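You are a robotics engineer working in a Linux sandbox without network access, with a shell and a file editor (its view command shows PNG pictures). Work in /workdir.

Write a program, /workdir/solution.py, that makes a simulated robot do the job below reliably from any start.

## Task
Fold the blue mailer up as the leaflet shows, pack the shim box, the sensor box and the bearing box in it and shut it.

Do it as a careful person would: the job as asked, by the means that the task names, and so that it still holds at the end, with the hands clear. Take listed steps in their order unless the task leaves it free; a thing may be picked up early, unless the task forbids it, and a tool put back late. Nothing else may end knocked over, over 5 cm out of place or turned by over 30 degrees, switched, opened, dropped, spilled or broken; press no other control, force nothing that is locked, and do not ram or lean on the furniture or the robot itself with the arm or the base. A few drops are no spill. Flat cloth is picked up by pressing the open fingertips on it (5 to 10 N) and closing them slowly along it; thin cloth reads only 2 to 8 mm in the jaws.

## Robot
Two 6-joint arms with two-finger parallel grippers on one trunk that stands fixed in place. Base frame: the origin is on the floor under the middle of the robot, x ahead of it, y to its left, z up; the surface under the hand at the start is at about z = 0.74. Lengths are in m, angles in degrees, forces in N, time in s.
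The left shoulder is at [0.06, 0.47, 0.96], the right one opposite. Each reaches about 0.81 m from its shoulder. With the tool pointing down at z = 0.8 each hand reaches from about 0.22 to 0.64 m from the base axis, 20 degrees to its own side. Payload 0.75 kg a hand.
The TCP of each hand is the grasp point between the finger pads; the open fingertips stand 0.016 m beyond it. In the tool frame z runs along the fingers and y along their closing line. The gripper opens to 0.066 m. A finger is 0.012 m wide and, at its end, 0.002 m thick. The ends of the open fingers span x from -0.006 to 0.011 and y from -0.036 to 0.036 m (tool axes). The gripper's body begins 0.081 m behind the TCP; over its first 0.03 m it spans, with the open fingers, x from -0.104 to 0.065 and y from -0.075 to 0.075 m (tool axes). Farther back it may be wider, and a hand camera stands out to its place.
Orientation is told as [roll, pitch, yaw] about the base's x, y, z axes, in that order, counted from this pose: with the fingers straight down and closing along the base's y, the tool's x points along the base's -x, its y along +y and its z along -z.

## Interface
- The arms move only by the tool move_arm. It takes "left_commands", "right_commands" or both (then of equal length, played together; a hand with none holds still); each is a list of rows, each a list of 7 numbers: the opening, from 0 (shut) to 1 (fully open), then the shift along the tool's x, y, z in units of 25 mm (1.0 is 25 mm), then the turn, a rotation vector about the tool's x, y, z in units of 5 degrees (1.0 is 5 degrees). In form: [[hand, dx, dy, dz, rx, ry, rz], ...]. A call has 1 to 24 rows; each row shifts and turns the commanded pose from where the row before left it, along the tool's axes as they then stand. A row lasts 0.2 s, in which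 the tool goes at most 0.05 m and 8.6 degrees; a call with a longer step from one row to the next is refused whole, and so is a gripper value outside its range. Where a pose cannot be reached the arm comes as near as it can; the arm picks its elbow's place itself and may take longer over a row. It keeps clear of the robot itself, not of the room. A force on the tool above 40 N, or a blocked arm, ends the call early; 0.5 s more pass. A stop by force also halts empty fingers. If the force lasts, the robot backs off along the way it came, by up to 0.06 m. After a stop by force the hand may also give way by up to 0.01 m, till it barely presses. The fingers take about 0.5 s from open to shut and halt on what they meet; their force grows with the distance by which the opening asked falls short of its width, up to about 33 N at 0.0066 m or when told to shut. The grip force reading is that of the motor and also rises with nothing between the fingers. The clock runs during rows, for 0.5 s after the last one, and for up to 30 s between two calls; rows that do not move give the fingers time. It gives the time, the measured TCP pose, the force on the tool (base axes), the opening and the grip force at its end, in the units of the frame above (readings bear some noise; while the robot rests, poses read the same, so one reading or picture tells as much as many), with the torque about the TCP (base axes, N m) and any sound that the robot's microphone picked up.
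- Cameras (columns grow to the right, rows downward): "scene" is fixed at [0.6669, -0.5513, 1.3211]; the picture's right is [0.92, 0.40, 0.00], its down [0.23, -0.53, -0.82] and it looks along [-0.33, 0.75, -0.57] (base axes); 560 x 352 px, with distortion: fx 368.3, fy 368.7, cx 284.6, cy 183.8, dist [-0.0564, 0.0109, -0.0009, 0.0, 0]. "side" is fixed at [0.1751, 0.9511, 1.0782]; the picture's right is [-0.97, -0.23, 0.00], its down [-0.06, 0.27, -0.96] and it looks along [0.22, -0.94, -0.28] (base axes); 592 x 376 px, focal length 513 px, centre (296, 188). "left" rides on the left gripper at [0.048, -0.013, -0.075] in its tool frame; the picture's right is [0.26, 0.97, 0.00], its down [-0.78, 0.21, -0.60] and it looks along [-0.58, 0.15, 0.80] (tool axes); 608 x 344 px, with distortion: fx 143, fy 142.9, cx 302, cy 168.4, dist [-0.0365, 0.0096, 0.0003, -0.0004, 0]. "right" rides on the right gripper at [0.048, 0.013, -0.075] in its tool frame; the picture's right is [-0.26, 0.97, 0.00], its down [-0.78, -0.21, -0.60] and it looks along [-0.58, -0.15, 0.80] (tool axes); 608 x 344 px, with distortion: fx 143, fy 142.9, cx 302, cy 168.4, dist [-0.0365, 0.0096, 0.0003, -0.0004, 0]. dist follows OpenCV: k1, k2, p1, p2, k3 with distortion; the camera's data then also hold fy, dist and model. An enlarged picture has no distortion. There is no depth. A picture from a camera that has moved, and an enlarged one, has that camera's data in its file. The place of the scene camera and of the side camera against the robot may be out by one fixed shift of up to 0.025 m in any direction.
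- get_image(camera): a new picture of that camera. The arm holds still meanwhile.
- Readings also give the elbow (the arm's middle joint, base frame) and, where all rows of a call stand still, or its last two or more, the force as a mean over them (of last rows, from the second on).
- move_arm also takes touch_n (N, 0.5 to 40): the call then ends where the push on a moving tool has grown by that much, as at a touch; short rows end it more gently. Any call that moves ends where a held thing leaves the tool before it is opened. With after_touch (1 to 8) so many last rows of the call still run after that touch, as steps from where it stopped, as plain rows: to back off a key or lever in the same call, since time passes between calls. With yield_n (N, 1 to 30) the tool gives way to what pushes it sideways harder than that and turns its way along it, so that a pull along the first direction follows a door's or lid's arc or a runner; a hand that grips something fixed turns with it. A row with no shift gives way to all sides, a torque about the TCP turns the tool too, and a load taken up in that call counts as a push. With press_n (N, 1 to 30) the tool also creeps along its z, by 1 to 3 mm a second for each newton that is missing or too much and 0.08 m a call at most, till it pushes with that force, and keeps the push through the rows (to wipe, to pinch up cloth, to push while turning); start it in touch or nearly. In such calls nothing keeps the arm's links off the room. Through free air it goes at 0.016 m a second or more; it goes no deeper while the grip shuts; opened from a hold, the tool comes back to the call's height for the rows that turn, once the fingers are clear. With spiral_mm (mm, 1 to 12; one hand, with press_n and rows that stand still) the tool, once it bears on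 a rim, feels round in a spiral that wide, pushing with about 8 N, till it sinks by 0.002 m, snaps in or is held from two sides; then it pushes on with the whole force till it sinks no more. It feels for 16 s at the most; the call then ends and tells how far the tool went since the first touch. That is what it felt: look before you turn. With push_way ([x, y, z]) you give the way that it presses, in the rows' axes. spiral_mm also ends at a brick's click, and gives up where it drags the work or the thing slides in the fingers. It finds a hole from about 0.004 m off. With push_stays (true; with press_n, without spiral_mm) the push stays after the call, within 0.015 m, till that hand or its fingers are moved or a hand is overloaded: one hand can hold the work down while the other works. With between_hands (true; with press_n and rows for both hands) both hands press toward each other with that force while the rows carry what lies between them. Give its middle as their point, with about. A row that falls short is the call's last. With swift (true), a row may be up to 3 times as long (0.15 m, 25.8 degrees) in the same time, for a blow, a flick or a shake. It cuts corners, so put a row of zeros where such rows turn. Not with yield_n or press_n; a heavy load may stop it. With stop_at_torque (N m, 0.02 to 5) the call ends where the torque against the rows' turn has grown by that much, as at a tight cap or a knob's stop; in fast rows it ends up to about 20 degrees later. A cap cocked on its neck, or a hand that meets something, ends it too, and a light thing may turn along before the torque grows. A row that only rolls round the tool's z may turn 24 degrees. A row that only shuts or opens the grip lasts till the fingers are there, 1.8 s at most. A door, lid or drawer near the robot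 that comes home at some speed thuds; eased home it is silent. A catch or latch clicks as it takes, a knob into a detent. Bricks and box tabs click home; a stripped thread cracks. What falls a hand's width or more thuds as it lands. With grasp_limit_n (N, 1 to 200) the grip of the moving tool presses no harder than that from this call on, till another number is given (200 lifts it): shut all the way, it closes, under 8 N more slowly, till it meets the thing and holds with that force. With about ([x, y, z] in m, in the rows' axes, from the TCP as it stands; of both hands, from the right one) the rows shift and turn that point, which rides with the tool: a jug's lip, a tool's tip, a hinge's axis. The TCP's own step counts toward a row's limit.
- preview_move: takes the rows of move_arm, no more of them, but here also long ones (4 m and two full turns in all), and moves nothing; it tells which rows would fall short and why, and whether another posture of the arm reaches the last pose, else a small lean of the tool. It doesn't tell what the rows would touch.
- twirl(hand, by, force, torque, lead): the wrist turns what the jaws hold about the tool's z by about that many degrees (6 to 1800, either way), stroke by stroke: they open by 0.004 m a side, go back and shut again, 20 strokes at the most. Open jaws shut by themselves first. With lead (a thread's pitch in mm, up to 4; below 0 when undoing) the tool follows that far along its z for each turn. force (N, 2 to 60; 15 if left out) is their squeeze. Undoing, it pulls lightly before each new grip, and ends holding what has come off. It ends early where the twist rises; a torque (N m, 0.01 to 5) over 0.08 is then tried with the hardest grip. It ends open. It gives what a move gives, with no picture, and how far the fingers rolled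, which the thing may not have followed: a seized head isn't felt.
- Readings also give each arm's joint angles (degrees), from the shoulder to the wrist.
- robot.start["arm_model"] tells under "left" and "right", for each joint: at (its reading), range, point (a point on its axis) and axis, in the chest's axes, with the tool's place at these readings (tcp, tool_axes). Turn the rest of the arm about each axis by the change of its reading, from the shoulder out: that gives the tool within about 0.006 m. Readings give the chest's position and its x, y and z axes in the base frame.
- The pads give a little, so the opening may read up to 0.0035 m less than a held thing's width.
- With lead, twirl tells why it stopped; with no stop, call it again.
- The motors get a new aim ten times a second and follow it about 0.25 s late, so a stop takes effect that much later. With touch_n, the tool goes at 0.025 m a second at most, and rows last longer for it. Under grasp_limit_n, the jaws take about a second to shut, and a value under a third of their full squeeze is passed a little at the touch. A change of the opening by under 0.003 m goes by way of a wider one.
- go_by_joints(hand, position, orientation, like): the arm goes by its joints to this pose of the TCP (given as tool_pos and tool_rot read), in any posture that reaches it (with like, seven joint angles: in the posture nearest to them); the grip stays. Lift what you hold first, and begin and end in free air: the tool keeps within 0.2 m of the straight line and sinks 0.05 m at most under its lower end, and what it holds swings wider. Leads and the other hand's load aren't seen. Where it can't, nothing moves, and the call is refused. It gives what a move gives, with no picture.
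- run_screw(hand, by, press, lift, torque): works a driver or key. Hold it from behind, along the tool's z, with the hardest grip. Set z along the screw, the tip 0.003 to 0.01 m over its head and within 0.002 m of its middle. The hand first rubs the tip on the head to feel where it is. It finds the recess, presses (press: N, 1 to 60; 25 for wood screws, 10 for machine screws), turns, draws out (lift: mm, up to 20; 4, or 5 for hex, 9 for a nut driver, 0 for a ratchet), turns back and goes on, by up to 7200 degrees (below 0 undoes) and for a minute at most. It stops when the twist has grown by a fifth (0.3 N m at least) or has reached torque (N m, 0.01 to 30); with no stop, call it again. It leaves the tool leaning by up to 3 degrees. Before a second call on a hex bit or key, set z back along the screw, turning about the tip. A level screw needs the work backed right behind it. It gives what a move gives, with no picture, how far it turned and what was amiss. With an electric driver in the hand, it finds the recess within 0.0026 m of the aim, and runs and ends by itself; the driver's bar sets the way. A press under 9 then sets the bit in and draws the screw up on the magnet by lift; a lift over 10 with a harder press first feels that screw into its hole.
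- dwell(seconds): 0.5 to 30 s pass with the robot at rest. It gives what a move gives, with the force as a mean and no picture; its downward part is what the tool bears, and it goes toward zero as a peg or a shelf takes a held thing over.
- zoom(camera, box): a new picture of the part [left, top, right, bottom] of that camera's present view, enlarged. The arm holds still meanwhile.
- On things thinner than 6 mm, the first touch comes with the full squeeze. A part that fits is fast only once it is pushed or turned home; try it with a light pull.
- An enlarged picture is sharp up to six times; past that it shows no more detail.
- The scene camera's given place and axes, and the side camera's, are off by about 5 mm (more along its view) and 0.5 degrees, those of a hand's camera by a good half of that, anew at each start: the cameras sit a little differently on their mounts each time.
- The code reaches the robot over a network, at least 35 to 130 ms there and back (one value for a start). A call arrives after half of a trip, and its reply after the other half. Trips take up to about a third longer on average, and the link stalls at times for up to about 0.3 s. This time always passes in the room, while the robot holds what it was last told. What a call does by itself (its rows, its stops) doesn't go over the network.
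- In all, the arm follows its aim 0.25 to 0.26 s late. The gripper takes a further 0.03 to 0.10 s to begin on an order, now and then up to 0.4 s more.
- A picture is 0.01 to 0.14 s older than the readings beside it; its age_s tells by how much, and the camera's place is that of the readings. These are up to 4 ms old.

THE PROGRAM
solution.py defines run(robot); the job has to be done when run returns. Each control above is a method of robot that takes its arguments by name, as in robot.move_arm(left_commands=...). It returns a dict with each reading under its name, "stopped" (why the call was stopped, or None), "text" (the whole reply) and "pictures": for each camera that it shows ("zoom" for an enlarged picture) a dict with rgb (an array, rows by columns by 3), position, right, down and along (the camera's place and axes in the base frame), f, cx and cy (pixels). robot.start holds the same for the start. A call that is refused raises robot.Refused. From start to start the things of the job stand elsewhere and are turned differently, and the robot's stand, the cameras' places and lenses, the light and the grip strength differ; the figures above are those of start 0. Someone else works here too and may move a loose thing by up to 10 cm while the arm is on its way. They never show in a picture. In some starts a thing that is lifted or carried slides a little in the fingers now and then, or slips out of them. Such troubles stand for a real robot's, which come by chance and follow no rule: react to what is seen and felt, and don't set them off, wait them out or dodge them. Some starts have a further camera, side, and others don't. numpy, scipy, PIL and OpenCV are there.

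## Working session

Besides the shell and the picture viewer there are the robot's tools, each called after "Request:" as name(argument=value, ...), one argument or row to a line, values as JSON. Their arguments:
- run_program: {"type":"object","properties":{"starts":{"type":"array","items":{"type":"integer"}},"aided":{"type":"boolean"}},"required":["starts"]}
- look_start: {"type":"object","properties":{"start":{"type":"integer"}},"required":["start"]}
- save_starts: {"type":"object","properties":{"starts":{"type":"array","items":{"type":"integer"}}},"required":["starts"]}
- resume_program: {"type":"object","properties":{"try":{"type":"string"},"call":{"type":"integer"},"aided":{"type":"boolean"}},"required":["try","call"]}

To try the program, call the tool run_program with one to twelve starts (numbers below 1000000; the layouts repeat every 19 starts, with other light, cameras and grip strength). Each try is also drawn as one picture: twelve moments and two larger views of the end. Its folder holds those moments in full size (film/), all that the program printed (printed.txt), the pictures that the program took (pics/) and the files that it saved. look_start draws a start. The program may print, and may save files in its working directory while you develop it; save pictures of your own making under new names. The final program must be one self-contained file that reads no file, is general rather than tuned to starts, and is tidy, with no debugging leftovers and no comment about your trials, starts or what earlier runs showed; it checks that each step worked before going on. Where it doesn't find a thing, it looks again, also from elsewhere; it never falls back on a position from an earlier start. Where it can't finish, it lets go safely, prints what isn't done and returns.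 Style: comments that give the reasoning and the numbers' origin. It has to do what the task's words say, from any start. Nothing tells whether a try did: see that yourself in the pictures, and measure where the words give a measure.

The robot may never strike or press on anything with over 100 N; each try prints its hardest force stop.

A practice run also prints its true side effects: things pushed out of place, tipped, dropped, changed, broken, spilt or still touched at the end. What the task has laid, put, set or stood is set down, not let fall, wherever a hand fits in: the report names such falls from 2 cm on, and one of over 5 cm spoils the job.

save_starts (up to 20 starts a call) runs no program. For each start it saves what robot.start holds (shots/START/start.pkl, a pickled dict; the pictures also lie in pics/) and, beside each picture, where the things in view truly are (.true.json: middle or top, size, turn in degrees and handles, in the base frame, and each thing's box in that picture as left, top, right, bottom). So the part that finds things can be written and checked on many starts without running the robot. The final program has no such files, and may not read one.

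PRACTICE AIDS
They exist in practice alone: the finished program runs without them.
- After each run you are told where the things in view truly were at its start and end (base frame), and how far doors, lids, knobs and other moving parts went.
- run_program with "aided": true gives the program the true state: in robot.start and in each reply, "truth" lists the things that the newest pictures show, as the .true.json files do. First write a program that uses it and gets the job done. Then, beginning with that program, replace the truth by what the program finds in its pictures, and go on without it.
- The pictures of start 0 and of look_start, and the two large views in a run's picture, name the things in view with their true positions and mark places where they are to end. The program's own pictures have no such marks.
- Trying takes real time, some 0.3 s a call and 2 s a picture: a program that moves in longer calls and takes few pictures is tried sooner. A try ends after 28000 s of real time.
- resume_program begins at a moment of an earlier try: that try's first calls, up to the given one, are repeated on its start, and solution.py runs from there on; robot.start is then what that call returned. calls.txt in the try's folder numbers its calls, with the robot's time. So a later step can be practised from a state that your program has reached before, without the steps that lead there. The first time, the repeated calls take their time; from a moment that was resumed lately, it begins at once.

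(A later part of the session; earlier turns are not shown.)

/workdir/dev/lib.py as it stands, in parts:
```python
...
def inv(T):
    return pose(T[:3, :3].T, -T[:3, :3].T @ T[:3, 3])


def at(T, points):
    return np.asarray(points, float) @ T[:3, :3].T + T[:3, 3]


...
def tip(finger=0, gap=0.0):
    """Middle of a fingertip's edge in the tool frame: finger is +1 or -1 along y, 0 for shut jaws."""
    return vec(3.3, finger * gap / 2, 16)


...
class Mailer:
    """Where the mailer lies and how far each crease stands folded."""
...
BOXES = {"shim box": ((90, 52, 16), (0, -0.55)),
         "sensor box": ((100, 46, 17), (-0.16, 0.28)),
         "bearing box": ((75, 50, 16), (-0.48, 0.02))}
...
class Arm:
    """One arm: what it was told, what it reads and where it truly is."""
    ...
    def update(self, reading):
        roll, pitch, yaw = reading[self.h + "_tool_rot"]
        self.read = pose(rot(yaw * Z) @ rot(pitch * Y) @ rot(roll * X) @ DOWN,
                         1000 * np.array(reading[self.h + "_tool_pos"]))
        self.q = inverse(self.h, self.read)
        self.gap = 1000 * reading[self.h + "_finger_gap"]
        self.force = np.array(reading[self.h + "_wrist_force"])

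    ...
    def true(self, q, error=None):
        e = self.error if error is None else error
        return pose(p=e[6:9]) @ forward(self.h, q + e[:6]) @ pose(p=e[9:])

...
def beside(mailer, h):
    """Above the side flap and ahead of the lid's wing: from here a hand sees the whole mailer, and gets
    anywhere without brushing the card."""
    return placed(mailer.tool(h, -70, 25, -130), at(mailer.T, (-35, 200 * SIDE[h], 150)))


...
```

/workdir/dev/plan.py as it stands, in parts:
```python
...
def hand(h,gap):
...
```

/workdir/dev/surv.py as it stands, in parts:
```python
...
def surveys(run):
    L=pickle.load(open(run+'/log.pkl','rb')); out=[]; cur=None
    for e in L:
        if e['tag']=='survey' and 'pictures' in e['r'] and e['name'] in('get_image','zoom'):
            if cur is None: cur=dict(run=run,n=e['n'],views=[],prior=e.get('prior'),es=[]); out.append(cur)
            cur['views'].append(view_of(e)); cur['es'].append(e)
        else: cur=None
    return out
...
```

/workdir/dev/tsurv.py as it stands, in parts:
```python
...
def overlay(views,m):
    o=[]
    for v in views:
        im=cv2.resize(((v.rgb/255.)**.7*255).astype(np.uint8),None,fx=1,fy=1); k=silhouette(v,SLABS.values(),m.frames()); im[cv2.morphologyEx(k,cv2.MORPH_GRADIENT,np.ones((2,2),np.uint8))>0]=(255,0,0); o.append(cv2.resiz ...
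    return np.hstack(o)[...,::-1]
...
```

```bash
cd /workdir && for k in 20 22 27 30 31; do echo "== $k"; grep -E "swept|held gap" runs/076_start$k/out.txt | head -4 | sed -E 's/ t[0-9]+ / /; s/ r\[[^]]*\] e\[[^]]*\]//' | cut -c1-130; done; sed -n '/^def climb/,/^BOXES/p' src/c_shape.py; cat dev/surv.py; sed -n 1,40p dev/tsurv.py
```

```text
== 20
  swept #265 l[-35 84 44] e[4 3 0] M(431,-5,0 y-1 t0) F=88 B=81 Lfe=114 Lbe=-14
  held gap 8 #267 l[-61 54 42] e[1 0 0] M(430,-4,0 y-1 t0) F=80 B=81 Lfe=172 Lbe=-14
  swept #274 l[13 83 46] e[4 6 -2] M(430,-4,0 y-1 t0) F=77 B=81 Lfe=102 Lbe=102
  held gap 8 #277 l[53 60 41] e[-3 -2 0] M(429,-4,0 y0 t0) F=77 B=92 Lfe=102 Lbe=172
== 22
  swept #276 l[-29 79 44] e[5 7 0] M(429,-6,0 y-1 t0) F=86 B=80 Lfe=119 Lbe=-15
  held gap 8 #278 l[-57 53 41] e[2 1 0] M(428,-6,0 y-1 t0) F=84 B=80 Lfe=172 Lbe=-15
  swept #285 l[23 83 47] e[0 3 -3] M(428,-6,0 y-1 t0) F=80 B=90 Lfe=102 Lbe=107
  held gap 8 #287 l[56 55 39] e[-1 -1 2] M(428,-5,1 y-1 t0) F=80 B=89 Lfe=102 Lbe=172
== 27
  swept #305 l[-30 82 45] e[6 6 -1] M(427,-3,0 y-2 t0) F=88 B=80 Lfe=-15 Lbe=-17
  held gap 7 #307 l[-55 56 40] e[1 0 2] M(427,-3,0 y-2 t0) F=89 B=80 Lfe=-11 Lbe=-17
  swept #314 l[26 88 44] e[-2 -1 0] M(427,-3,0 y-2 t0) F=89 B=89 Lfe=-12 Lbe=102
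  held gap 8 #316 l[56 57 40] e[-2 -1 2] M(427,-3,0 y-2 t0) F=89 B=88 Lfe=-12 Lbe=172
== 30
  swept #256 l[-29 80 46] e[6 7 -2] M(424,-5,0 y1 t0) F=87 B=81 Lfe=-14 Lbe=-15
  held gap 8 #258 l[-55 55 43] e[1 1 -2] M(424,-5,0 y1 t0) F=89 B=81 Lfe=-10 Lbe=-15
  swept #265 l[24 86 46] e[0 2 -2] M(424,-5,0 y0 t0) F=89 B=85 Lfe=-11 Lbe=102
  held gap 8 #267 l[56 57 40] e[-1 0 1] M(423,-5,0 y0 t0) F=89 B=87 Lfe=-11 Lbe=172
== 31
  swept #256 l[-30 81 45] e[6 6 -1] M(429,-1,0 y0 t0) F=88 B=81 Lfe=-14 Lbe=-18
  held gap 8 #258 l[-56 55 41] e[2 0 0] M(429,-1,0 y0 t0) F=88 B=81 Lfe=-10 Lbe=-18
  swept #265 l[44 105 46] e[-20 -18 -2] M(429,-2,0 y0 t0) F=88 B=93 Lbe=46
  held gap 9 #267 l[72 73 40] e[-17 -16 2] M(428,-3,0 y0 t0) F=88 B=95 Lfe=-11 Lbe=28
def climb(score, x, steps, halvings):
    """Pattern search for the highest score: step along each axis while that helps, then halve the steps."""
    best = score(x)
    for scale in 0.5 ** np.arange(halvings + 1):
        for _ in range(4):
            before = best
            for step in np.diag(steps * scale)[np.flatnonzero(steps)]:
                for way in (step, -step):
                    moved = False
                    while (new := score(x + way)) > best:
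                        x, best, moved = x + way, new, True
                    if moved:
                        break
            if best == before:
                break
    return x, best


def card_evidence(view, shrink):
    """+1 where the picture shows the card's blue, -1 where it shows something bright that is not, and 0
    where it is dark: the arms are, and they may hide the card."""
    rgb = np.float32(cv2.resize(view.rgb, tuple(np.int32(view.size // shrink).tolist()), interpolation=cv2.INTER_AREA))
    blue = blueness(rgb[..., 0], rgb[..., 2])
    return np.float32(blue > 0.12) - np.float32((blue < -0.1) & (rgb[..., 0] > 75))


def outline_edges(view, frames, T, reach):
    """Where the model's silhouette has an edge of the card near it: for each such point its panel, its place
    on the flat blank, the edge's pixel and its outward normal."""
    covered = silhouette(view, SLABS.values(), frames, T=T)
    rows = []
    for k, (slab, frame) in enumerate(zip(SLABS.values(), frames)):
        eye = at(inv(frame), T[:3, 3])
        # Where a cut edge faces the camera, its far border is the outline; elsewhere its near one is.
        top = (((eye - slab.rim) * slab.out).sum(1) < 0) == (eye[2] > CARD / 2)
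        flat = slab.rim + np.outer(top, CARD * Z)
        rows.append((np.full(len(flat), k), flat, at(frame, flat), slab.along @ frame[:3, :3].T, slab.out @ frame[:3, :3].T))
    panel, flat, points, tangents, outward = map(np.concatenate, zip(*rows))
    px, n = view.across(points, tangents, outward, T)
    ok = view.within(px, 6) & (at(inv(T), points)[:, 2] > 25) & ~((abs(flat[:, 1]) > 244) & (abs(abs(flat[:, 0]) - 30) < 13))
    for beyond in (2, 4):
        i, j = np.int32(np.round(np.where(ok[:, None], px + beyond * n, 0))).T
        ok &= covered[j, i] == 0
    panel, flat, px, n = panel[ok], flat[ok], px[ok], n[ok]
    steps = np.arange(-reach - 5, reach + 5.1, 0.5)
    r, _, b = view.sample(px[:, None] + steps[:, None] * n[:, None])
    blue, allowed = blueness(r, b), np.zeros(r.shape, bool)
    allowed[:, 10:-8] = (np.maximum(blue[:, :-18], blue[:, 5:-13]) > 0.1) & (blue[:, 17:-1] < 0.02) & (r[:, 14:-4] > 70)
    offset, ok = steepest(r, allowed, steps, reach, 15)
    return panel[ok], flat[ok], (px + offset[:, None] * n)[ok], n[ok]


def fit_mailer(views, mailer, spread, unsure=()):
    """Bring the mailer's pose and creases into line with the pictures: first by the overlap of its silhouette
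    with the blue, then by the edges. spread tells how far off x, y, the heading and each crease may be.
    Returns the new mailer, the share of its silhouette that lies on something else than card, and the
    number of edge points that it meets within a pixel."""
    known = vec(*mailer.angles.values())

    def shaped(x):
        new = Mailer(on_table(*(mailer.T[:2, 3] + x[:2]), heading(mailer.T) + x[2]))
        new.angles = dict(zip(mailer.angles, known + x[3:len(spread)]))
        return new
    evidence = [card_evidence(view, 2) for view in views]

    def overlap(x):
        frames = shaped(x).frames()
        return sum(cv2.sumElems(e * silhouette(view, SLABS.values(), frames, 2))[0] for view, e in zip(views, evidence)) \
            - 15 * np.abs(x / spread).sum()
    x = np.zeros(len(spread))
    for _ in range(1 + bool(unsure)):
        x, _ = climb(overlap, x, np.minimum(spread, 12) * (spread > 2.5), 2)
        # A crease that may not have done what it was meant to is tried all the way round.
        for k in (list(mailer.angles).index(name) for name in unsure):
            axis = np.eye(len(x))[3 + k]
            x = max([x] + [x + (a - known[k] - x[3 + k]) * axis for a in range(-20, 121, 10)], key=overlap)
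    # Each camera may be 0.7 mm and 0.2 degrees from where the arm's readings put it.
    x, spread_all = np.r_[x, np.zeros(6 * len(views))], np.r_[spread, np.tile(np.repeat([0.7, 0.2], 3), len(views))]

    def cameras(x):
        return [view.T @ nudge(off) for view, off in zip(views, x[len(spread):].reshape(-1, 6))]
    for reach in (8, 5, 3, 2):
        frames = shaped(x).frames()
        edges = [outline_edges(view, frames, T, reach) for view, T in zip(views, cameras(x))]

        def errors(x):
            frames = np.array(shaped(x).frames())
            return np.concatenate([
                ((view.project((frames[k, :3, :3] @ flat[..., None])[..., 0] + frames[k, :3, 3], T) - seen) * n).sum(1)
                for view, T, (k, flat, seen, n) in zip(views, cameras(x), edges)])
        x, _ = refine(errors, x, spread_all, max(0.6, reach / 3), 2)
    frames = shaped(x).frames()
    seen = np.concatenate([e[silhouette(view, SLABS.values(), frames, 2, T) > 0] for view, e, T in zip(views, evidence, cameras(x))])
    return shaped(x), (seen < 0).sum() / max((seen != 0).sum(), 1), (np.abs(errors(x)) < 1).sum()


# Length, width and height of each box, and how its chroma differs from the table's (medians of scene
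# and hand pictures; the table's own chroma varies by 0.03 within a picture).
BOXES = {"shim box": ((90, 52, 16), (0, -0.55)),
# gather logged surveys: list of dict(run,n,views,prior,true)
import sys,glob,pickle; sys.path.insert(0,'/workdir/dev')
import numpy as np, cv2
G={'__name__':'x'}; exec(''.join(open(f).read() for f in sorted(glob.glob('/workdir/src/*.py')))+open('/workdir/dev/harness.py').read(),G); globals().update({k:v for k,v in G.items() if not k.startswith('__')})
def view_of(e):
    cam=e['k']['camera']; v=View(e['r']['pictures']['zoom' if e['name']=='zoom' else cam]); v.cam=cam; v.gap=None
    if cam in SIDE:
        a=Arm.__new__(Arm); a.__dict__.update(e['arms'][cam]); v.T=a.T@a.mount; v.tool=a.T; v.gap=a.gap
    else: v.T=e['scene_fix']@v.T
    return v
def surveys(run):
    L=pickle.load(open(run+'/log.pkl','rb')); out=[]; cur=None
    for e in L:
        if e['tag']=='survey' and 'pictures' in e['r'] and e['name'] in('get_image','zoom'):
            if cur is None: cur=dict(run=run,n=e['n'],views=[],prior=e.get('prior'),es=[]); out.append(cur)
            cur['views'].append(view_of(e)); cur['es'].append(e)
        else: cur=None
    return out
if __name__=='__main__':
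    S=[s for r in sys.argv[1:] for s in surveys(r)]
    print([(s['run'][5:8],s['n']) for s in S])
    rows=[np.hstack([cv2.resize(v.rgb,(520,300)) for v in s['views']]) for s in S]
    cv2.imwrite('/workdir/v/a.png',np.vstack(rows[:5])[...,::-1])
from surv import *
def spread_for(m):
    s=[10,10,4]
    for k,a in m.angles.items():
        up=abs(a)>1 or any(abs(m.angles[p])>15 for p in chain(k))
        s.append(6 if up else 0.5)
    return np.array(s,float)
def chain(k):
    p=PANELS[k][0]; return [] if p=='floor' else [p]+chain(p)
def overlay(views,m):
    o=[]
    for v in views:
        im=cv2.resize(((v.rgb/255.)**.7*255).astype(np.uint8),None,fx=1,fy=1); k=silhouette(v,SLABS.values(),m.frames()); im[cv2.morphologyEx(k,cv2.MORPH_GRADIENT,np.ones((2,2),np.uint8))>0]=(255,0,0); o.append(cv2.resize(im,(608,344)))
    return np.hstack(o)[...,::-1]
if __name__=='__main__':
  rng=np.random.default_rng(0); ims=[]
  for s in [s for r in sys.argv[1:] for s in surveys(r)]:
    t=Mailer(s['prior'][0]); t.angles=dict(s['prior'][1]); TR['m']=t; G['_LAST']['T']=None
    for e in s['es']: t=true_mailer(e['r'],t.angles) if 'truth' in e['r'] and len(e['r']['truth'])>3 else t
    t.T=s['es'][0]['fix']@t.T
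    m=Mailer(t.T@pose(rot(rng.normal()*3*Z),(*(rng.normal(size=2)*8),0))); sp=spread_for(t)
    m.angles={k:a+(rng.normal()*5 if w>1 else 0) for (k,a),w in zip(t.angles.items(),sp[3:])}
    V=[v for v in s['views'] if v.cam in SIDE]; t0=time.time(); f,bad,n=fit_mailer(V,m,sp); d=apart(t.T,f.T)
    print(s['run'][-10:-7],s['n'],'%.1fs bad %.2f n %d'%(time.time()-t0,bad,n),d[[0,1,5]],' '.join('%s%.0f:%+.0f'%(SHORT[k],a,f.angles[k]-a) for k,a in t.angles.items() if abs(f.angles[k]-a)>2.5))
    ims.append(overlay(V,f))
  cv2.imwrite('/workdir/v/a.png',np.vstack(ims[:4]))
```

```bash
cd /workdir && cat > dev/ov.py <<'E'
# ov.py start:n [start:n ...] -> v/a.png : logged surveys (ending at call n) with the fit's outline
from tsurv import *
ims=[]
for a in sys.argv[1:]:
    k,n=a.split(':'); run=k if k.startswith('runs') else sorted(glob.glob('/workdir/runs/*_start'+k))[-1]
    s=[s for s in surveys(run) if s['es'][-1]['n']==int(n)][0]; m=Mailer(s['es'][-1]['fit'][0]); m.angles=s['es'][-1]['fit'][1]
    V=s['views']; ims.append(overlay(V if len(V)==2 else V*2,m))
cv2.imwrite('/workdir/v/a.png',np.vstack(ims))
E
cd dev && python3 ov.py 30:244 30:275 20:285
```

```text
(no output)
```

View /workdir/v/a.png

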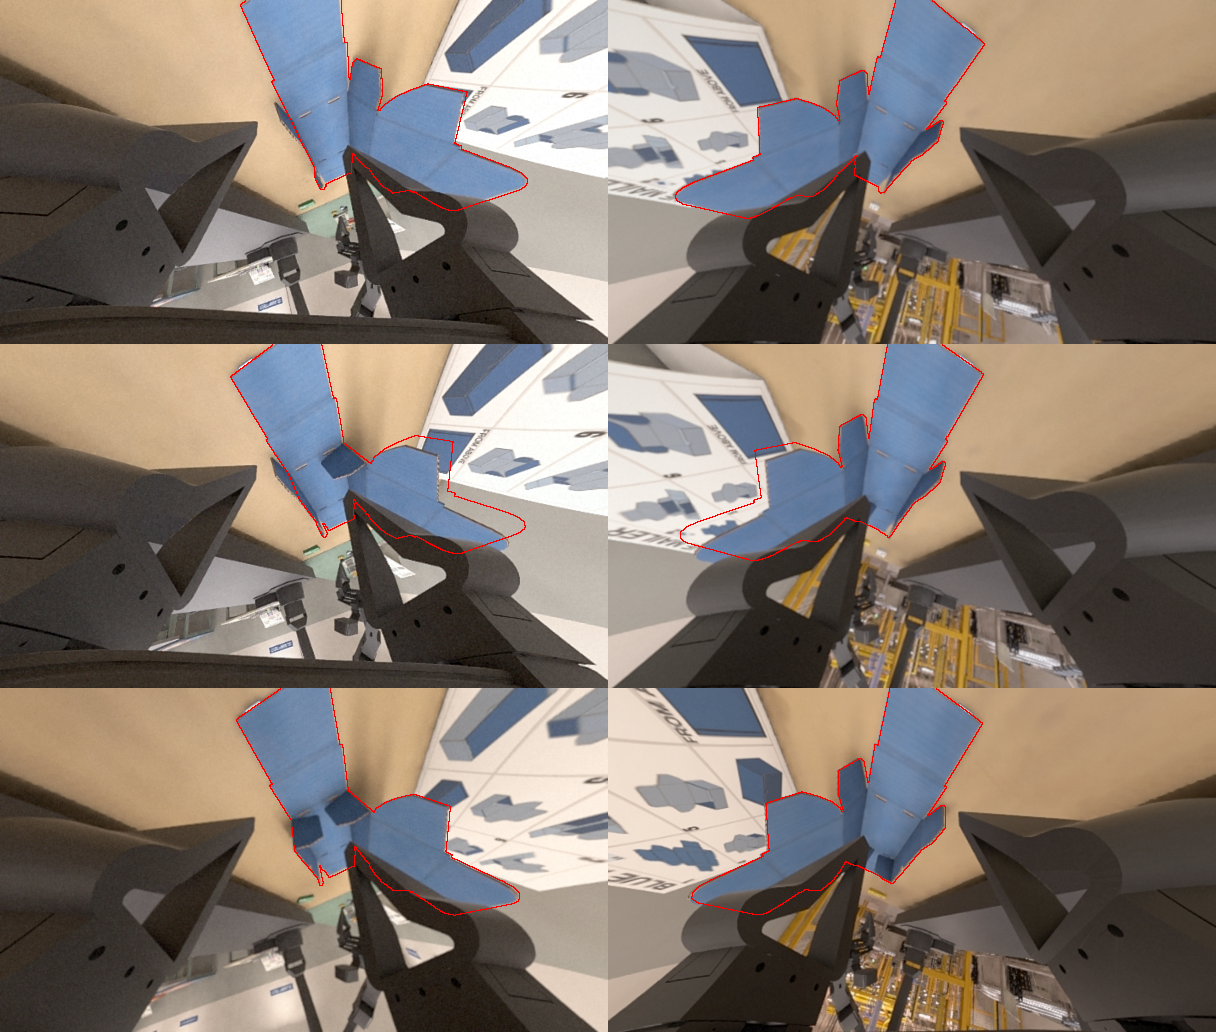

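```bash
cd /workdir
cat src/i_pack.py; for k in 19 22 23 25; do echo "== $k"; grep -B4 -A1 -E "MISHAP.*(jaws)" runs/076_start$k/out.txt | grep -E "box #|MISHAP" | cut -c1-120; done
```

```text
# ---------------------------------------------------------------- the three boxes

# Each box's place in the stack (x in the mailer's frame, turn, height of its underside) and the tool's
# tilt. In the middle, the stack is clear of the wings and the tuck flap.
STACK = {"shim box": (4, 0, CARD, 14), "sensor box": (-9, -90, CARD + 16, 18), "bearing box": (-9, 0, CARD + 33, 14)}
GRIP = 22.0

# The gripper's rail, camera and bracket, and the thick part of the +y finger when shut, as points in the
# tool frame, from the hand's description and pictures.
BODY, KNUCKLE = (
    np.vstack([np.stack(np.meshgrid(*(np.linspace(a, b, 2 + (b - a) // 12) for a, b in part)), -1).reshape(-1, 3)
               for part in parts])
    for parts in ((((-33, 22), (-80, 80), (-110, -78)), ((22, 66), (-24, 24), (-98, -68)), ((-104, -30), (-23, 23), (-112, -81))),
                  (((-33, 25), (25, 25), (-46, -46)), ((-25, 17), (32, 32), (-78, -78)), ((-17, 16), (14, 14), (-15, -15)))))
TRUNK = np.array([(-200, -620, 783), (172, 620, 835)])      # the plate that the arms stand on


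def clearance(mailer, T, gap):
    """Distance from the gripper to the trunk and to the rectangles round the mailer's raised panels."""
    hand = np.vstack([BODY, KNUCKLE + gap / 2 * Y, (KNUCKLE + gap / 2 * Y) * (1, -1, 1)])
    blocks = [(np.eye(4), *TRUNK)] + [(frame, slab.hull.min(0), slab.hull.max(0))
                                      for frame, slab in zip(mailer.frames(), SLABS.values())]
    return min(np.linalg.norm(points - np.clip(points, low, high), axis=1).min()
               for frame, low, high in blocks for points in [at(inv(frame) @ T, hand)])


def ease(mailer, h, T, gap=FULL_GAP):
    """How much room a hand has at T and above it, in its joints and round its body; under 6 it is not to be tried."""
    return min(min(slack(h, U), clearance(mailer, U, gap), 20) for U in (pose(p=z * Z) @ T for z in (0, 30, 60, 100)))


def grip_on(tilt):
    """The tool's pose in the frame under a box's middle: jaws across its width, tips 4 mm above its underside."""
    return placed(tilted(0, tilt, 180), (0, 0, 4 + 5 * sind(tilt)))


def hand_for(mailer, box):
    return "left" if box[1, 3] > mailer.T[1, 3] else "right"


def best_grip(mailer, h, box, tilts, q6):
    """The box's frame, either way round, and the grip on it that has most room; of equal ones, that with
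    the wrist's roll nearest to q6."""
    return max(((frame, grip_on(tilt)) for frame in (box, box @ pose(rot(180 * Z))) for tilt in tilts),
               key=lambda way: ease(mailer, h, way[0] @ way[1]) - abs(inverse(h, way[0] @ way[1])[5] - q6) / 40)


def spot_boxes(rig, boxes, cameras=("scene", "left", "right")):
    """Note roughly where the boxes that are in view lie. Seen from afar, the leaflet's foot can pass for the
    white box with a match of up to 0.4, so a box is looked for near its last place first."""
    views = [rig.look(camera) for camera in cameras]
    for name, last in boxes.items():
        found = [spot_box([view], name, near=last) for view in views]
        box, match = max(found, key=lambda f: f[1])
        if match > (0.45 if name == "sensor box" else 0.3):
            boxes[name] = box


def touch_on(mailer, h, name, box):
    """The pose with most room in which shut fingertips rest on the middle of a box."""
    return max((placed(tilted(toward * SIDE[h], 12, yaw), at(box, (0, 0, BOXES[name][0][2] + 1)))
                for toward in (-90, -150, 0) for yaw in range(-135, 181, 45)), key=lambda T: ease(mailer, h, T, 0))


def coax(rig, mailer, h, name, box):
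    """A box that has no room for the jaws is slid 70 mm toward the open table under a fingertip."""
    T, way = touch_on(mailer, h, name, box), unit(vec(390, 470 * SIDE[h], TABLE) - box[:3, 3])
    rig.travel({h: (pose(p=70 * Z) @ T, 0)})
    rig.hold({h: T}, 5)
    T = rig[h].aim
    rig.move({h: [(pose(p=far * way) @ T, 0, 3 * way - 5 * Z) for far in (5, 70)]}, 40, free=False)
    rig.let_up(h, by=70)
    return pose(p=70 * way) @ box


def find_box(rig, mailer, boxes, name, tilts=(0, 14, 28), q6=lambda h: 0):
    """Bring a hand over the box, 100 mm above its grip, and measure the box from there. If it is not at its
    last place, the hands look over the table on both sides. Returns the hand, the box's frame and the grip."""
    lookouts = [on_table(x, y, 0) for y in (380, -360)[::-1 if name == "bearing box" else 1] for x in (330, 470)]
    for _ in range(10):
        if boxes[name] is None:
            if not lookouts:
                break
            h = hand_for(mailer, lookouts[0])
            rig.travel({h: (placed(tilted(0, 8, -90 * SIDE[h]), at(lookouts.pop(0), (0, 0, 260))), FULL_GAP)})
            spot_boxes(rig, boxes, ("scene", h))
            continue
        h = hand_for(mailer, boxes[name])
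        frame, grip = best_grip(mailer, h, boxes[name], tilts, q6(h))
        T = frame @ grip if ease(mailer, h, frame @ grip) > 6 else touch_on(mailer, h, name, frame)
        rig.travel({h: (pose(p=100 * Z) @ T, FULL_GAP)})
        view = rig.look(h)
        box, match = spot_box([view], name, near=frame)
        note_box(rig, name, box, match)
        if match < 0.35:
            box, match = spot_box([view], name)
        boxes[name] = box if match > 0.3 else None
        if match > 0.35 and np.linalg.norm(apart(frame, box)[:2]) < 45:
            frame, grip = best_grip(mailer, h, box, tilts, q6(h))
            if ease(mailer, h, frame @ grip) > 6:
                return h, frame, grip
            boxes[name] = coax(rig, mailer, h, name, box)
    raise GiveUp("the %s is not to be found" % name)


def holds(rig, h, name):
    return abs(rig[h].gap - BOXES[name][0][1] + 1) < 4


def pick(rig, h, name, T):
    """Take the box with the tool at T and lift it just clear of the table."""
    rig.travel({h: (pose(p=45 * Z) @ T, FULL_GAP)})
    rig.move({h: [pose(p=22 * Z) @ T]}, 80)
    rig.settle(h, within=1.5)
    rig.move({h: [T]}, 40)
    rig.move({h: [(T, 0)]}, squeeze=GRIP)
    if holds(rig, h, name):
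        rig.move({h: [pose(p=24 * Z) @ T]}, 60)
    trace(rig, "picked gap %.1f" % rig[h].gap)
    if not holds(rig, h, name):
        raise GiveUp("the %s is not in the jaws" % name)


def set_down(rig, h, name, T):
    arm = rig[h]
    rig.move({h: [pose(p=10 * Z) @ T]}, 70)
    rig.settle(h, within=1.5)
    rig.move({h: [pose(p=-1.5 * Z) @ T]}, 20, free=False)
    trace(rig, "set gap %.1f" % arm.gap)
    if not holds(rig, h, name):
        raise GiveUp("the %s has slipped out of the jaws" % name)
    arm.from_here()
    rig.move({h: [(arm.aim, BOXES[name][0][1] + 12)] * 3}, free=False, squeeze=200)


def in_the_way(mailer, name, box):
    """Whether a box at this place could meet the blank as it slides to the work place, or a hand that works
    low over the table there (the two rectangles hold all that the hands sweep up to 24 mm high)."""
    points = at(box, box_slab(name, 8).hull)
    x, y = points[:, 0], np.abs(points[:, 1])
    if ((x > 250) & (x < 555) & (y < 305) | (x > 380) & (x < 480) & (y < 380)).any():
        return True
    return lies_flat(mailer, "lid") and any(
        cv2.pointPolygonTest(np.float32(OUTLINE), tuple(p[:2]), False) > 0
        for t in np.linspace(0, 1, 6) for p in at(inv(blend(mailer.T, FIRST, t)), points))


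def park(rig, mailer, boxes, name):
    """Set a box aside, to the nearest place that is out of the way and has room for the jaws."""
    h, frame, grip = find_box(rig, mailer, boxes, name)
    others = [box[:3, 3] for other, box in boxes.items() if other != name and box is not None]

    def free(place):
        return all(np.linalg.norm(place[:3, 3] - p) > 120 for p in others) and ease(mailer, h, place @ grip) > 8 \
            and not any(in_the_way(mailer, name, pose(p=-inward * SIDE[h] * Y) @ place) for inward in (0, 25))
    places = (on_table(x, y * SIDE[h], yaw) for x in range(260, 561, 30) for y in range(380, 521, 20) for yaw in (0, 180))
    goal = next(filter(free, sorted(places, key=lambda place: np.linalg.norm(apart(frame, place)))), None)
    if goal is None:
        raise GiveUp("there is no room to set the %s aside" % name)
    pick(rig, h, name, frame @ grip)
    rig.travel({h: (pose(p=24 * Z) @ goal @ grip, 0)}, 150)
    set_down(rig, h, name, goal @ grip)
    boxes[name] = goal
    rig.move({h: [pose(p=100 * Z) @ goal @ grip]})


def pack(rig, mailer, boxes, name):
    x, turn, z, tilt = STACK[name]

    def goal(h):
        return mailer.T @ pose(rot(SIDE[h] * turn * Z), (x, 0, z)) @ grip_on(tilt)
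    h, frame, grip = find_box(rig, mailer, boxes, name, [tilt], lambda h: inverse(h, goal(h))[5])
    pick(rig, h, name, frame @ grip)
    over = pose(p=(92 - z) * Z - 8 * mailer.T[:3, 0]) @ goal(h)
    if turn:
        over = turn_about(over[:3, 3], -6 * mailer.T[:3, 1]) @ over
    side = pose(p=mailer.T[:3, :3] @ (-40, 170 * SIDE[h], 0)) @ over
    # The box is carried low for as long as it can be, so that it has not far to fall if it slips.
    rig.travel({h: (pose(p=mailer.T[:3, :3] @ (0, 50 * SIDE[h], -66)) @ side, 0)}, 180)
    rig.move({h: [side, over]})
    set_down(rig, h, name, goal(h))
    del boxes[name]
    rig.move({h: [over, side]}, 120)
== 19
  box #299 bear 0.79 (530,-378,0) err (0 0 0)
MISHAP #306 the bearing box is not in the jaws in park:1521 pick:1482
  box #321 bear 0.85 (530,-378,0) err (1 -1 0)
MISHAP #328 the bearing box is not in the jaws in park:1521 pick:1482
== 22
  box #48 sens 0.95 (498,226,-6) err (-2 -1 1)
MISHAP #58 the sensor box has slipped out of the jaws in park:1523 set_down:1492
  box #453 sens 1.00 (561,378,0) err (-0 -2 1)
MISHAP #462 the sensor box is not in the jaws in pack:1534 pick:1482
== 23
  box #46 bear 0.71 (474,-178,53) err (-1 1 -0)
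MISHAP #52 the bearing box is not in the jaws in park:1521 pick:1482
== 25
  box #384 sens 0.98 (472,431,0) err (1 1 0)
MISHAP #391 the sensor box is not in the jaws in park:1521 pick:1482
```

```bash
cd /workdir && python3 - <<'E'
import pickle,numpy as np,sys
sys.path.insert(0,'dev')
from surv import *
for k,a,b,h in ((19,300,306,'right'),(22,456,462,'left'),(23,48,52,'right'),(25,386,391,'left'),(22,51,58,'left'),(20,446,449,'left')):
    L=pickle.load(open('runs/076_start%d/log.pkl'%k,'rb')); print('==',k)
    for e in L:
        if a<=e['n']<=b and 'clock' in e['r'] and e['name']!='get_image':
            A=Arm.__new__(Arm); A.__dict__.update(e['arms'][h]); A.update(e['r']); p=at(inv(e['fix'])@A.T,tip())
            bs=[(t['name'][:4],np.round(1000*np.array(t['centre'])-[0,0,740]).astype(int).tolist(),t['yaw'],t['tilt']) for t in e['r'].get('truth',[]) if t['name'] in BOXES and np.linalg.norm(1000*np.array(t['centre'])-p)<90]
            print(e['n'],np.round(p-[0,0,740]).astype(int),'e',np.round(at(A.aim,tip())-at(A.T,tip())).astype(int),'gap %.1f F%.0f'%(A.gap,e['r'][h+'_grip_force']),bs,(e['r']['stopped'] or '')[:60])
E
for k in 20 26 22 24 28 29; do python3 - <<E
import pickle,numpy as np
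L=pickle.load(open('runs/076_start$k/log.pkl','rb')); seen={}
for e in L:
    for t in e['r'].get('truth',[]):
        if 'mailer' not in t['name'] and 'box' not in t['name']:
            v=(t['centre'],t.get('size'),t['yaw'])
            if seen.get(t['name'])!=v: print($k,e['n'],t['name'],v); seen[t['name']]=v
E
done 2>&1 | head -30
```

```text
== 19
300 [ 529 -364   62] e [ -2 -14 -13] gap 66.0 F0 [('bear', [527, -378, 8], 180.0, 0)] 
301 [ 529 -363   39] e [ -2 -15 -13] gap 66.0 F0 [('bear', [527, -378, 8], 180.0, 0)] 
302 [ 530 -363   40] e [ -3 -14 -14] gap 66.0 F0 [('bear', [527, -378, 8], 180.0, 0)] 
303 [ 529 -364   37] e [ -2 -14 -11] gap 66.0 F0 [('bear', [527, -378, 8], 180.0, 0)] 
304 [ 530 -365   39] e [ -3 -13 -13] gap 66.0 F0 [('bear', [527, -378, 8], 180.0, 0)] 
305 [ 534 -363   20] e [ -7 -15 -16] gap 66.0 F0 [('bear', [527, -378, 8], 180.0, 0)] 
306 [ 530 -362   17] e [ -3 -15 -13] gap 19.0 F0 [('bear', [527, -378, 8], 180.0, 0)] 
== 22
456 [568 376  26] e [-1  0  1] gap 63.6 F0 [('sens', [567, 377, 8], -1.0, 0)] 
457 [567 376  26] e [-1  0  2] gap 63.6 F0 [('sens', [567, 377, 8], -1.0, 0)] 
458 [565 376  25] e [ 1 -1  2] gap 63.6 F0 [('sens', [567, 377, 8], -1.0, 0)] 
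459 [570 374   7] e [-3  1 -1] gap 63.6 F0 [('sens', [567, 377, 8], -1.0, 0)] 
460 [566 375   4] e [1 0 1] gap 45.1 F20 [('sens', [566, 376, 9], -1.0, 0)] 
461 [569 374  31] e [-3  1 -2] gap 6.0 F0 [('sens', [568, 376, 8], -1.0, 0)] stopped in row 2 (left hand): the held thing left the tool; 
462 [564 376  25] e [3 0 4] gap 0.0 F24 [('sens', [568, 376, 8], -1.0, 0)] 
== 23
48 [ 475 -178   24] e [1 0 2] gap 66.0 F0 [] 
49 [ 474 -179   24] e [2 1 2] gap 66.0 F0 [] 
50 [ 478 -177   26] e [-1 -1  0] gap 66.0 F0 [] 
51 [ 475 -178    2] e [1 0 2] gap 66.0 F0 [] 
52 [ 476 -178    2] e [0 0 2] gap 21.6 F0 [] 
== 25
386 [472 425  32] e [-1  9 -5] gap 65.6 F0 [] 
387 [474 425  33] e [-3 10 -5] gap 65.6 F0 [] 
388 [473 425  32] e [-2  9 -5] gap 65.6 F0 [] 
389 [471 425  31] e [-1  9 -4] gap 65.6 F0 [] 
390 [475 425  11] e [-4  9 -5] gap 65.6 F0 [] 
391 [473 425  10] e [-2 10 -5] gap 0.0 F16 [] 
== 22
51 [503 223   5] e [-1  0 -1] gap 66.0 F0 [('sens', [504, 224, 8], -7.0, 0)] 
52 [501 224   3] e [1 0 1] gap 45.1 F20 [('sens', [503, 224, 8], -7.0, 0)] 
53 [502 224  28] e [0 0 0] gap 45.8 F0 [('sens', [504, 224, 34], -7.0, 0)] 
54 [503 222  31] e [ 61 155  -3] gap 12.9 F0 [('sens', [504, 223, 8], -7.0, 0)] stopped in row 2 (left hand): the held thing left the tool; 
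55 [565 382  23] e [ 1 -5  5] gap 0.0 F24 [] 
56 [564 376  12] e [2 1 2] gap 0.0 F24 [] 
57 [566 377  14] e [-1  0  0] gap 0.0 F24 [] 
58 [563 379   1] e [ 3 -2  1] gap 0.0 F24 [] 
== 20
446 [564 402 102] e [ 1 -3  3] gap 63.5 F0 [] 
448 [572 382  76] e [-12  -6 -25] gap 63.5 F0 [('sens', [563, 374, 8], -180.0, 0)] 
449 [580 377  71] e [-20  -1 -44] gap 63.5 F0 [('sens', [563, 374, 8], -180.0, 0)] stopped in row 2 (left hand): the force on the tool passed i
20 32 taped carton ([0.74, 0.434, 0.86], [0.2, 0.13, 0.08], -94.0)
20 32 taped carton ([0.74, 0.44, 0.78], [0.2, 0.13, 0.08], -88.0)
20 33 taped carton ([0.74, 0.434, 0.86], [0.2, 0.13, 0.08], -94.0)
20 33 taped carton ([0.74, 0.44, 0.78], [0.2, 0.13, 0.08], -88.0)
20 34 taped carton ([0.74, 0.434, 0.86], [0.2, 0.13, 0.08], -94.0)
20 35 taped carton ([0.74, 0.44, 0.78], [0.2, 0.13, 0.08], -88.0)
20 35 taped carton ([0.74, 0.434, 0.86], [0.2, 0.13, 0.08], -94.0)
20 36 taped carton ([0.74, 0.44, 0.78], [0.2, 0.13, 0.08], -88.0)
20 36 taped carton ([0.74, 0.434, 0.86], [0.2, 0.13, 0.08], -94.0)
20 37 taped carton ([0.74, 0.44, 0.78], [0.2, 0.13, 0.08], -88.0)
20 37 taped carton ([0.74, 0.434, 0.86], [0.2, 0.13, 0.08], -94.0)
20 38 taped carton ([0.74, 0.44, 0.78], [0.2, 0.13, 0.08], -88.0)
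20 38 taped carton ([0.74, 0.434, 0.86], [0.2, 0.13, 0.08], -94.0)
20 39 taped carton ([0.74, 0.44, 0.78], [0.2, 0.13, 0.08], -88.0)
20 39 taped carton ([0.76, 0.471, 0.86], [0.2, 0.13, 0.08], -99.0)
20 40 taped carton ([0.74, 0.44, 0.78], [0.2, 0.13, 0.08], -88.0)
20 40 taped carton ([0.761, 0.474, 0.86], [0.2, 0.13, 0.08], -100.0)
20 41 taped carton ([0.74, 0.44, 0.78], [0.2, 0.13, 0.08], -88.0)
20 41 taped carton ([0.763, 0.476, 0.86], [0.2, 0.13, 0.08], -100.0)
20 42 taped carton ([0.74, 0.44, 0.78], [0.2, 0.13, 0.08], -88.0)
20 42 taped carton ([0.763, 0.477, 0.86], [0.2, 0.13, 0.08], -100.0)
20 43 taped carton ([0.74, 0.44, 0.78], [0.2, 0.13, 0.08], -88.0)
20 43 taped carton ([0.766, 0.485, 0.86], [0.2, 0.13, 0.08], -102.0)
20 44 taped carton ([0.74, 0.44, 0.78], [0.2, 0.13, 0.08], -88.0)
20 44 taped carton ([0.766, 0.485, 0.86], [0.2, 0.13, 0.08], -102.0)
20 45 taped carton ([0.74, 0.44, 0.78], [0.2, 0.13, 0.08], -88.0)
20 45 taped carton ([0.766, 0.485, 0.86], [0.2, 0.13, 0.08], -102.0)
20 46 taped carton ([0.74, 0.44, 0.78], [0.2, 0.13, 0.08], -88.0)
20 46 taped carton ([0.765, 0.486, 0.86], [0.2, 0.13, 0.08], -103.0)
20 446 taped carton ([0.74, 0.44, 0.78], [0.2, 0.13, 0.08], -88.0)
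```

```bash
cd /workdir && python3 - <<'E'
import json,glob,numpy as np
for k in range(19):
    seen={}
    for f in glob.glob('shots/%d/**/*.true.json'%k,recursive=True):
        d=json.load(open(f)); d=d if isinstance(d,list) else d.get('things',d.get('truth'))
        for t in d:
            if 'mailer' not in t['name']: seen[(t['name'],tuple(t.get('centre',t.get('top',()))))]=t
    print(k,' '.join('%s(%d,%d,%d|%d)'%(n[:4],*(1000*np.array(c)-[0,0,740]),t.get('yaw',0)) for (n,c),t in sorted(seen.items())))
print({n:t.get('size') for (n,c),t in seen.items()})
E
cat src/j_lid.py
```

```text
0 bear(500,-195,8|-167) sens(457,401,8|153) shim(313,445,8|-25)
1 bear(226,-379,8|143) sens(496,313,8|99) shim(337,450,8|135)
2 bear(400,-411,8|-59) sens(465,265,8|146) shim(231,360,8|98)
3 bear(380,-288,8|25) sens(504,224,8|-7) shim(271,462,8|-147)
4 bear(477,-179,8|53) sens(512,355,8|133) shim(288,431,8|56)
5 bear(262,-357,8|-35) sens(487,288,8|-142) shim(286,310,8|-30)
6 bear(351,-330,8|-135) sens(461,358,8|-9) shim(302,397,8|-137)
7 bear(443,-397,8|-105) sens(460,252,8|-44) shim(346,429,8|47)
8 bear(274,-344,8|-130) sens(433,343,8|-59) shim(214,327,8|-70)
9 bear(255,-241,8|24) sens(510,310,8|103) shim(322,478,8|-82)
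10 bear(501,-428,8|77) sens(269,253,8|75) shim(484,121,8|169)
11 bear(261,-254,8|-100) sens(325,497,8|96) shim(455,315,8|-59)
12 bear(242,-336,8|69) sens(324,417,8|104) shim(516,374,8|-112)
13 bear(491,-213,8|172) sens(353,472,8|90) shim(273,468,8|-91)
14 bear(523,-359,8|-116) sens(517,320,8|-60) shim(336,375,8|-79)
15 bear(371,-341,8|90) sens(241,386,8|-3) shim(495,265,8|76)
16 bear(303,-337,8|179) sens(451,325,8|-135) shim(283,337,8|78)
17 bear(338,-410,8|19) sens(570,266,8|93) shim(375,316,8|27)
18 bear(443,-356,8|-94) sens(442,291,8|47) shim(276,217,8|-167)
{'shim box': [0.09, 0.052, 0.016], 'sensor box': [0.1, 0.046, 0.017], 'bearing box': [0.075, 0.05, 0.016]}


# ---------------------------------------------------------------- the lid

def from_side(h, frame, slant):
    """Tool axes that come from this hand's side and close across a panel, slanting toward its x."""
    z, y = frame[:3, :3] @ vec(sind(slant), -SIDE[h] * cosd(slant), 0), SIDE[h] * frame[:3, 2]
    return np.array([np.cross(y, z), y, z]).T


def fold_wing(rig, mailer, h):
    """The lid would give way before the wing does, so the other hand holds it upright by the tuck flap,
    40 mm deep in its jaws."""
    other, upright = OTHER[h], {"back wall": 88, "lid": 0, "tuck flap": 0}
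    out = SIDE[other] * mailer.T[:3, 1]

    def grip():
        frame = mailer.frame("tuck flap")
        return placed(from_side(other, frame, -25), at(frame, (239.3 + 22, 38 * SIDE[other], CARD / 2)))
    rig.travel({other: (grip() @ pose(p=-90 * Z), 56)})
    rig.move({other: [grip()]}, 90)
    mailer.angles.update(upright)
    rig.move({other: [(grip(), 0)] + [grip()] * 2}, 30, 15, free=False, squeeze=200)
    trace(rig, "holding %.1f" % rig[other].gap)
    overfold(rig, mailer, h, h + " lid wing", from_side(h, mailer.frame("lid"), -20), 190, 52, {"lid": 6})
    trace(rig, "folded")
    rig.move({other: [(grip(), 40), grip(), grip() @ pose(p=-90 * Z)]}, 90, free=False, least=0.4)


def shut_lid(rig, mailer, h):
    """One hand pinches the tuck flap by its side edge, folds it and swings the lid down in one roll, till
    the flap's end is inside the front wall. The other takes the lid over before it can spring back, and
    presses it shut. The flap is not overbent: its spring against the wall is what keeps the lid down."""
    other, out = OTHER[h], SIDE[h] * mailer.T[:3, 1]

    def pinch(back, lid, fold):
        frame = mailer.frame("tuck flap", {"back wall": back, "lid": lid, "tuck flap": fold})
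        return placed(from_side(h, frame, 10), at(frame, (239.3 + 23, 70.5 * SIDE[h], CARD / 2)))

    def press(lid):
        frame = mailer.frame("lid", {"back wall": 90, "lid": lid})
        return placed(mailer.tool(other, -70, 25, -70), at(frame, (222, 15 * SIDE[other], 0)))
    back, lid, fold = (mailer.angles[name] for name in ("back wall", "lid", "tuck flap"))
    start, end = pinch(back, lid, fold), pinch(90, 66, 98)
    rig.travel({h: (pose(p=60 * out) @ start, 50), other: (pose(p=40 * Z - 150 * out) @ press(60), 0)})
    rig.move({h: [start]}, 80)
    rig.settle(h)
    rig.move({h: [(start, 0)] * 3}, free=False, squeeze=200)
    trace(rig, "pinched %.1f" % rig[h].gap)
    rig.move({h: [pinch(*np.maximum(row, (back, min(lid, 35), fold))) for row in (
        (86, -2, 20), (87, 3, 40), (88, 8, 60), (89, 13, 80), (90, 20, 96), (90, 30, 106), (90, 42, 108), (90, 52, 108),
        (90, 60, 106), (90, 66, 104))]}, 40, 25, free=False)
    mailer.angles.update({"back wall": 90, "lid": 66, "tuck flap": 98})
    rig.move({other: [pose(p=25 * Z) @ press(60), press(60)]}, 100)
    rig.move({other: [press(66.5)]}, 30, free=False)
    trace(rig, "taken over")
    rig.move({h: [end, (end, 10), end, end, pose(p=30 * out) @ end, pose(p=90 * out + 30 * Z) @ end]}, 60, free=False)
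    trace(rig, "let go")
    for a in (76, 84, 91):
        rig.move({other: [(press(a), 0, -5 * Z)]}, 25, free=False)
        trace(rig, "press %.0f" % a)
    rig.wait(10)
    trace(rig, "pressed")
    rig.let_up(other, by=60)
    mailer.angles.update({"lid": 90, "tuck flap": 85})


def close_up(rig, mailer):
    for h in SIDE:
        if mailer.angles[h + " lid wing"] < 85:
            fold_wing(rig, mailer, h)
    survey(rig, mailer, unsure=[h + " lid wing" for h in SIDE])
    if min(mailer.angles[h + " lid wing"] for h in SIDE) >= 85:
        shut_lid(rig, mailer, "left")
```

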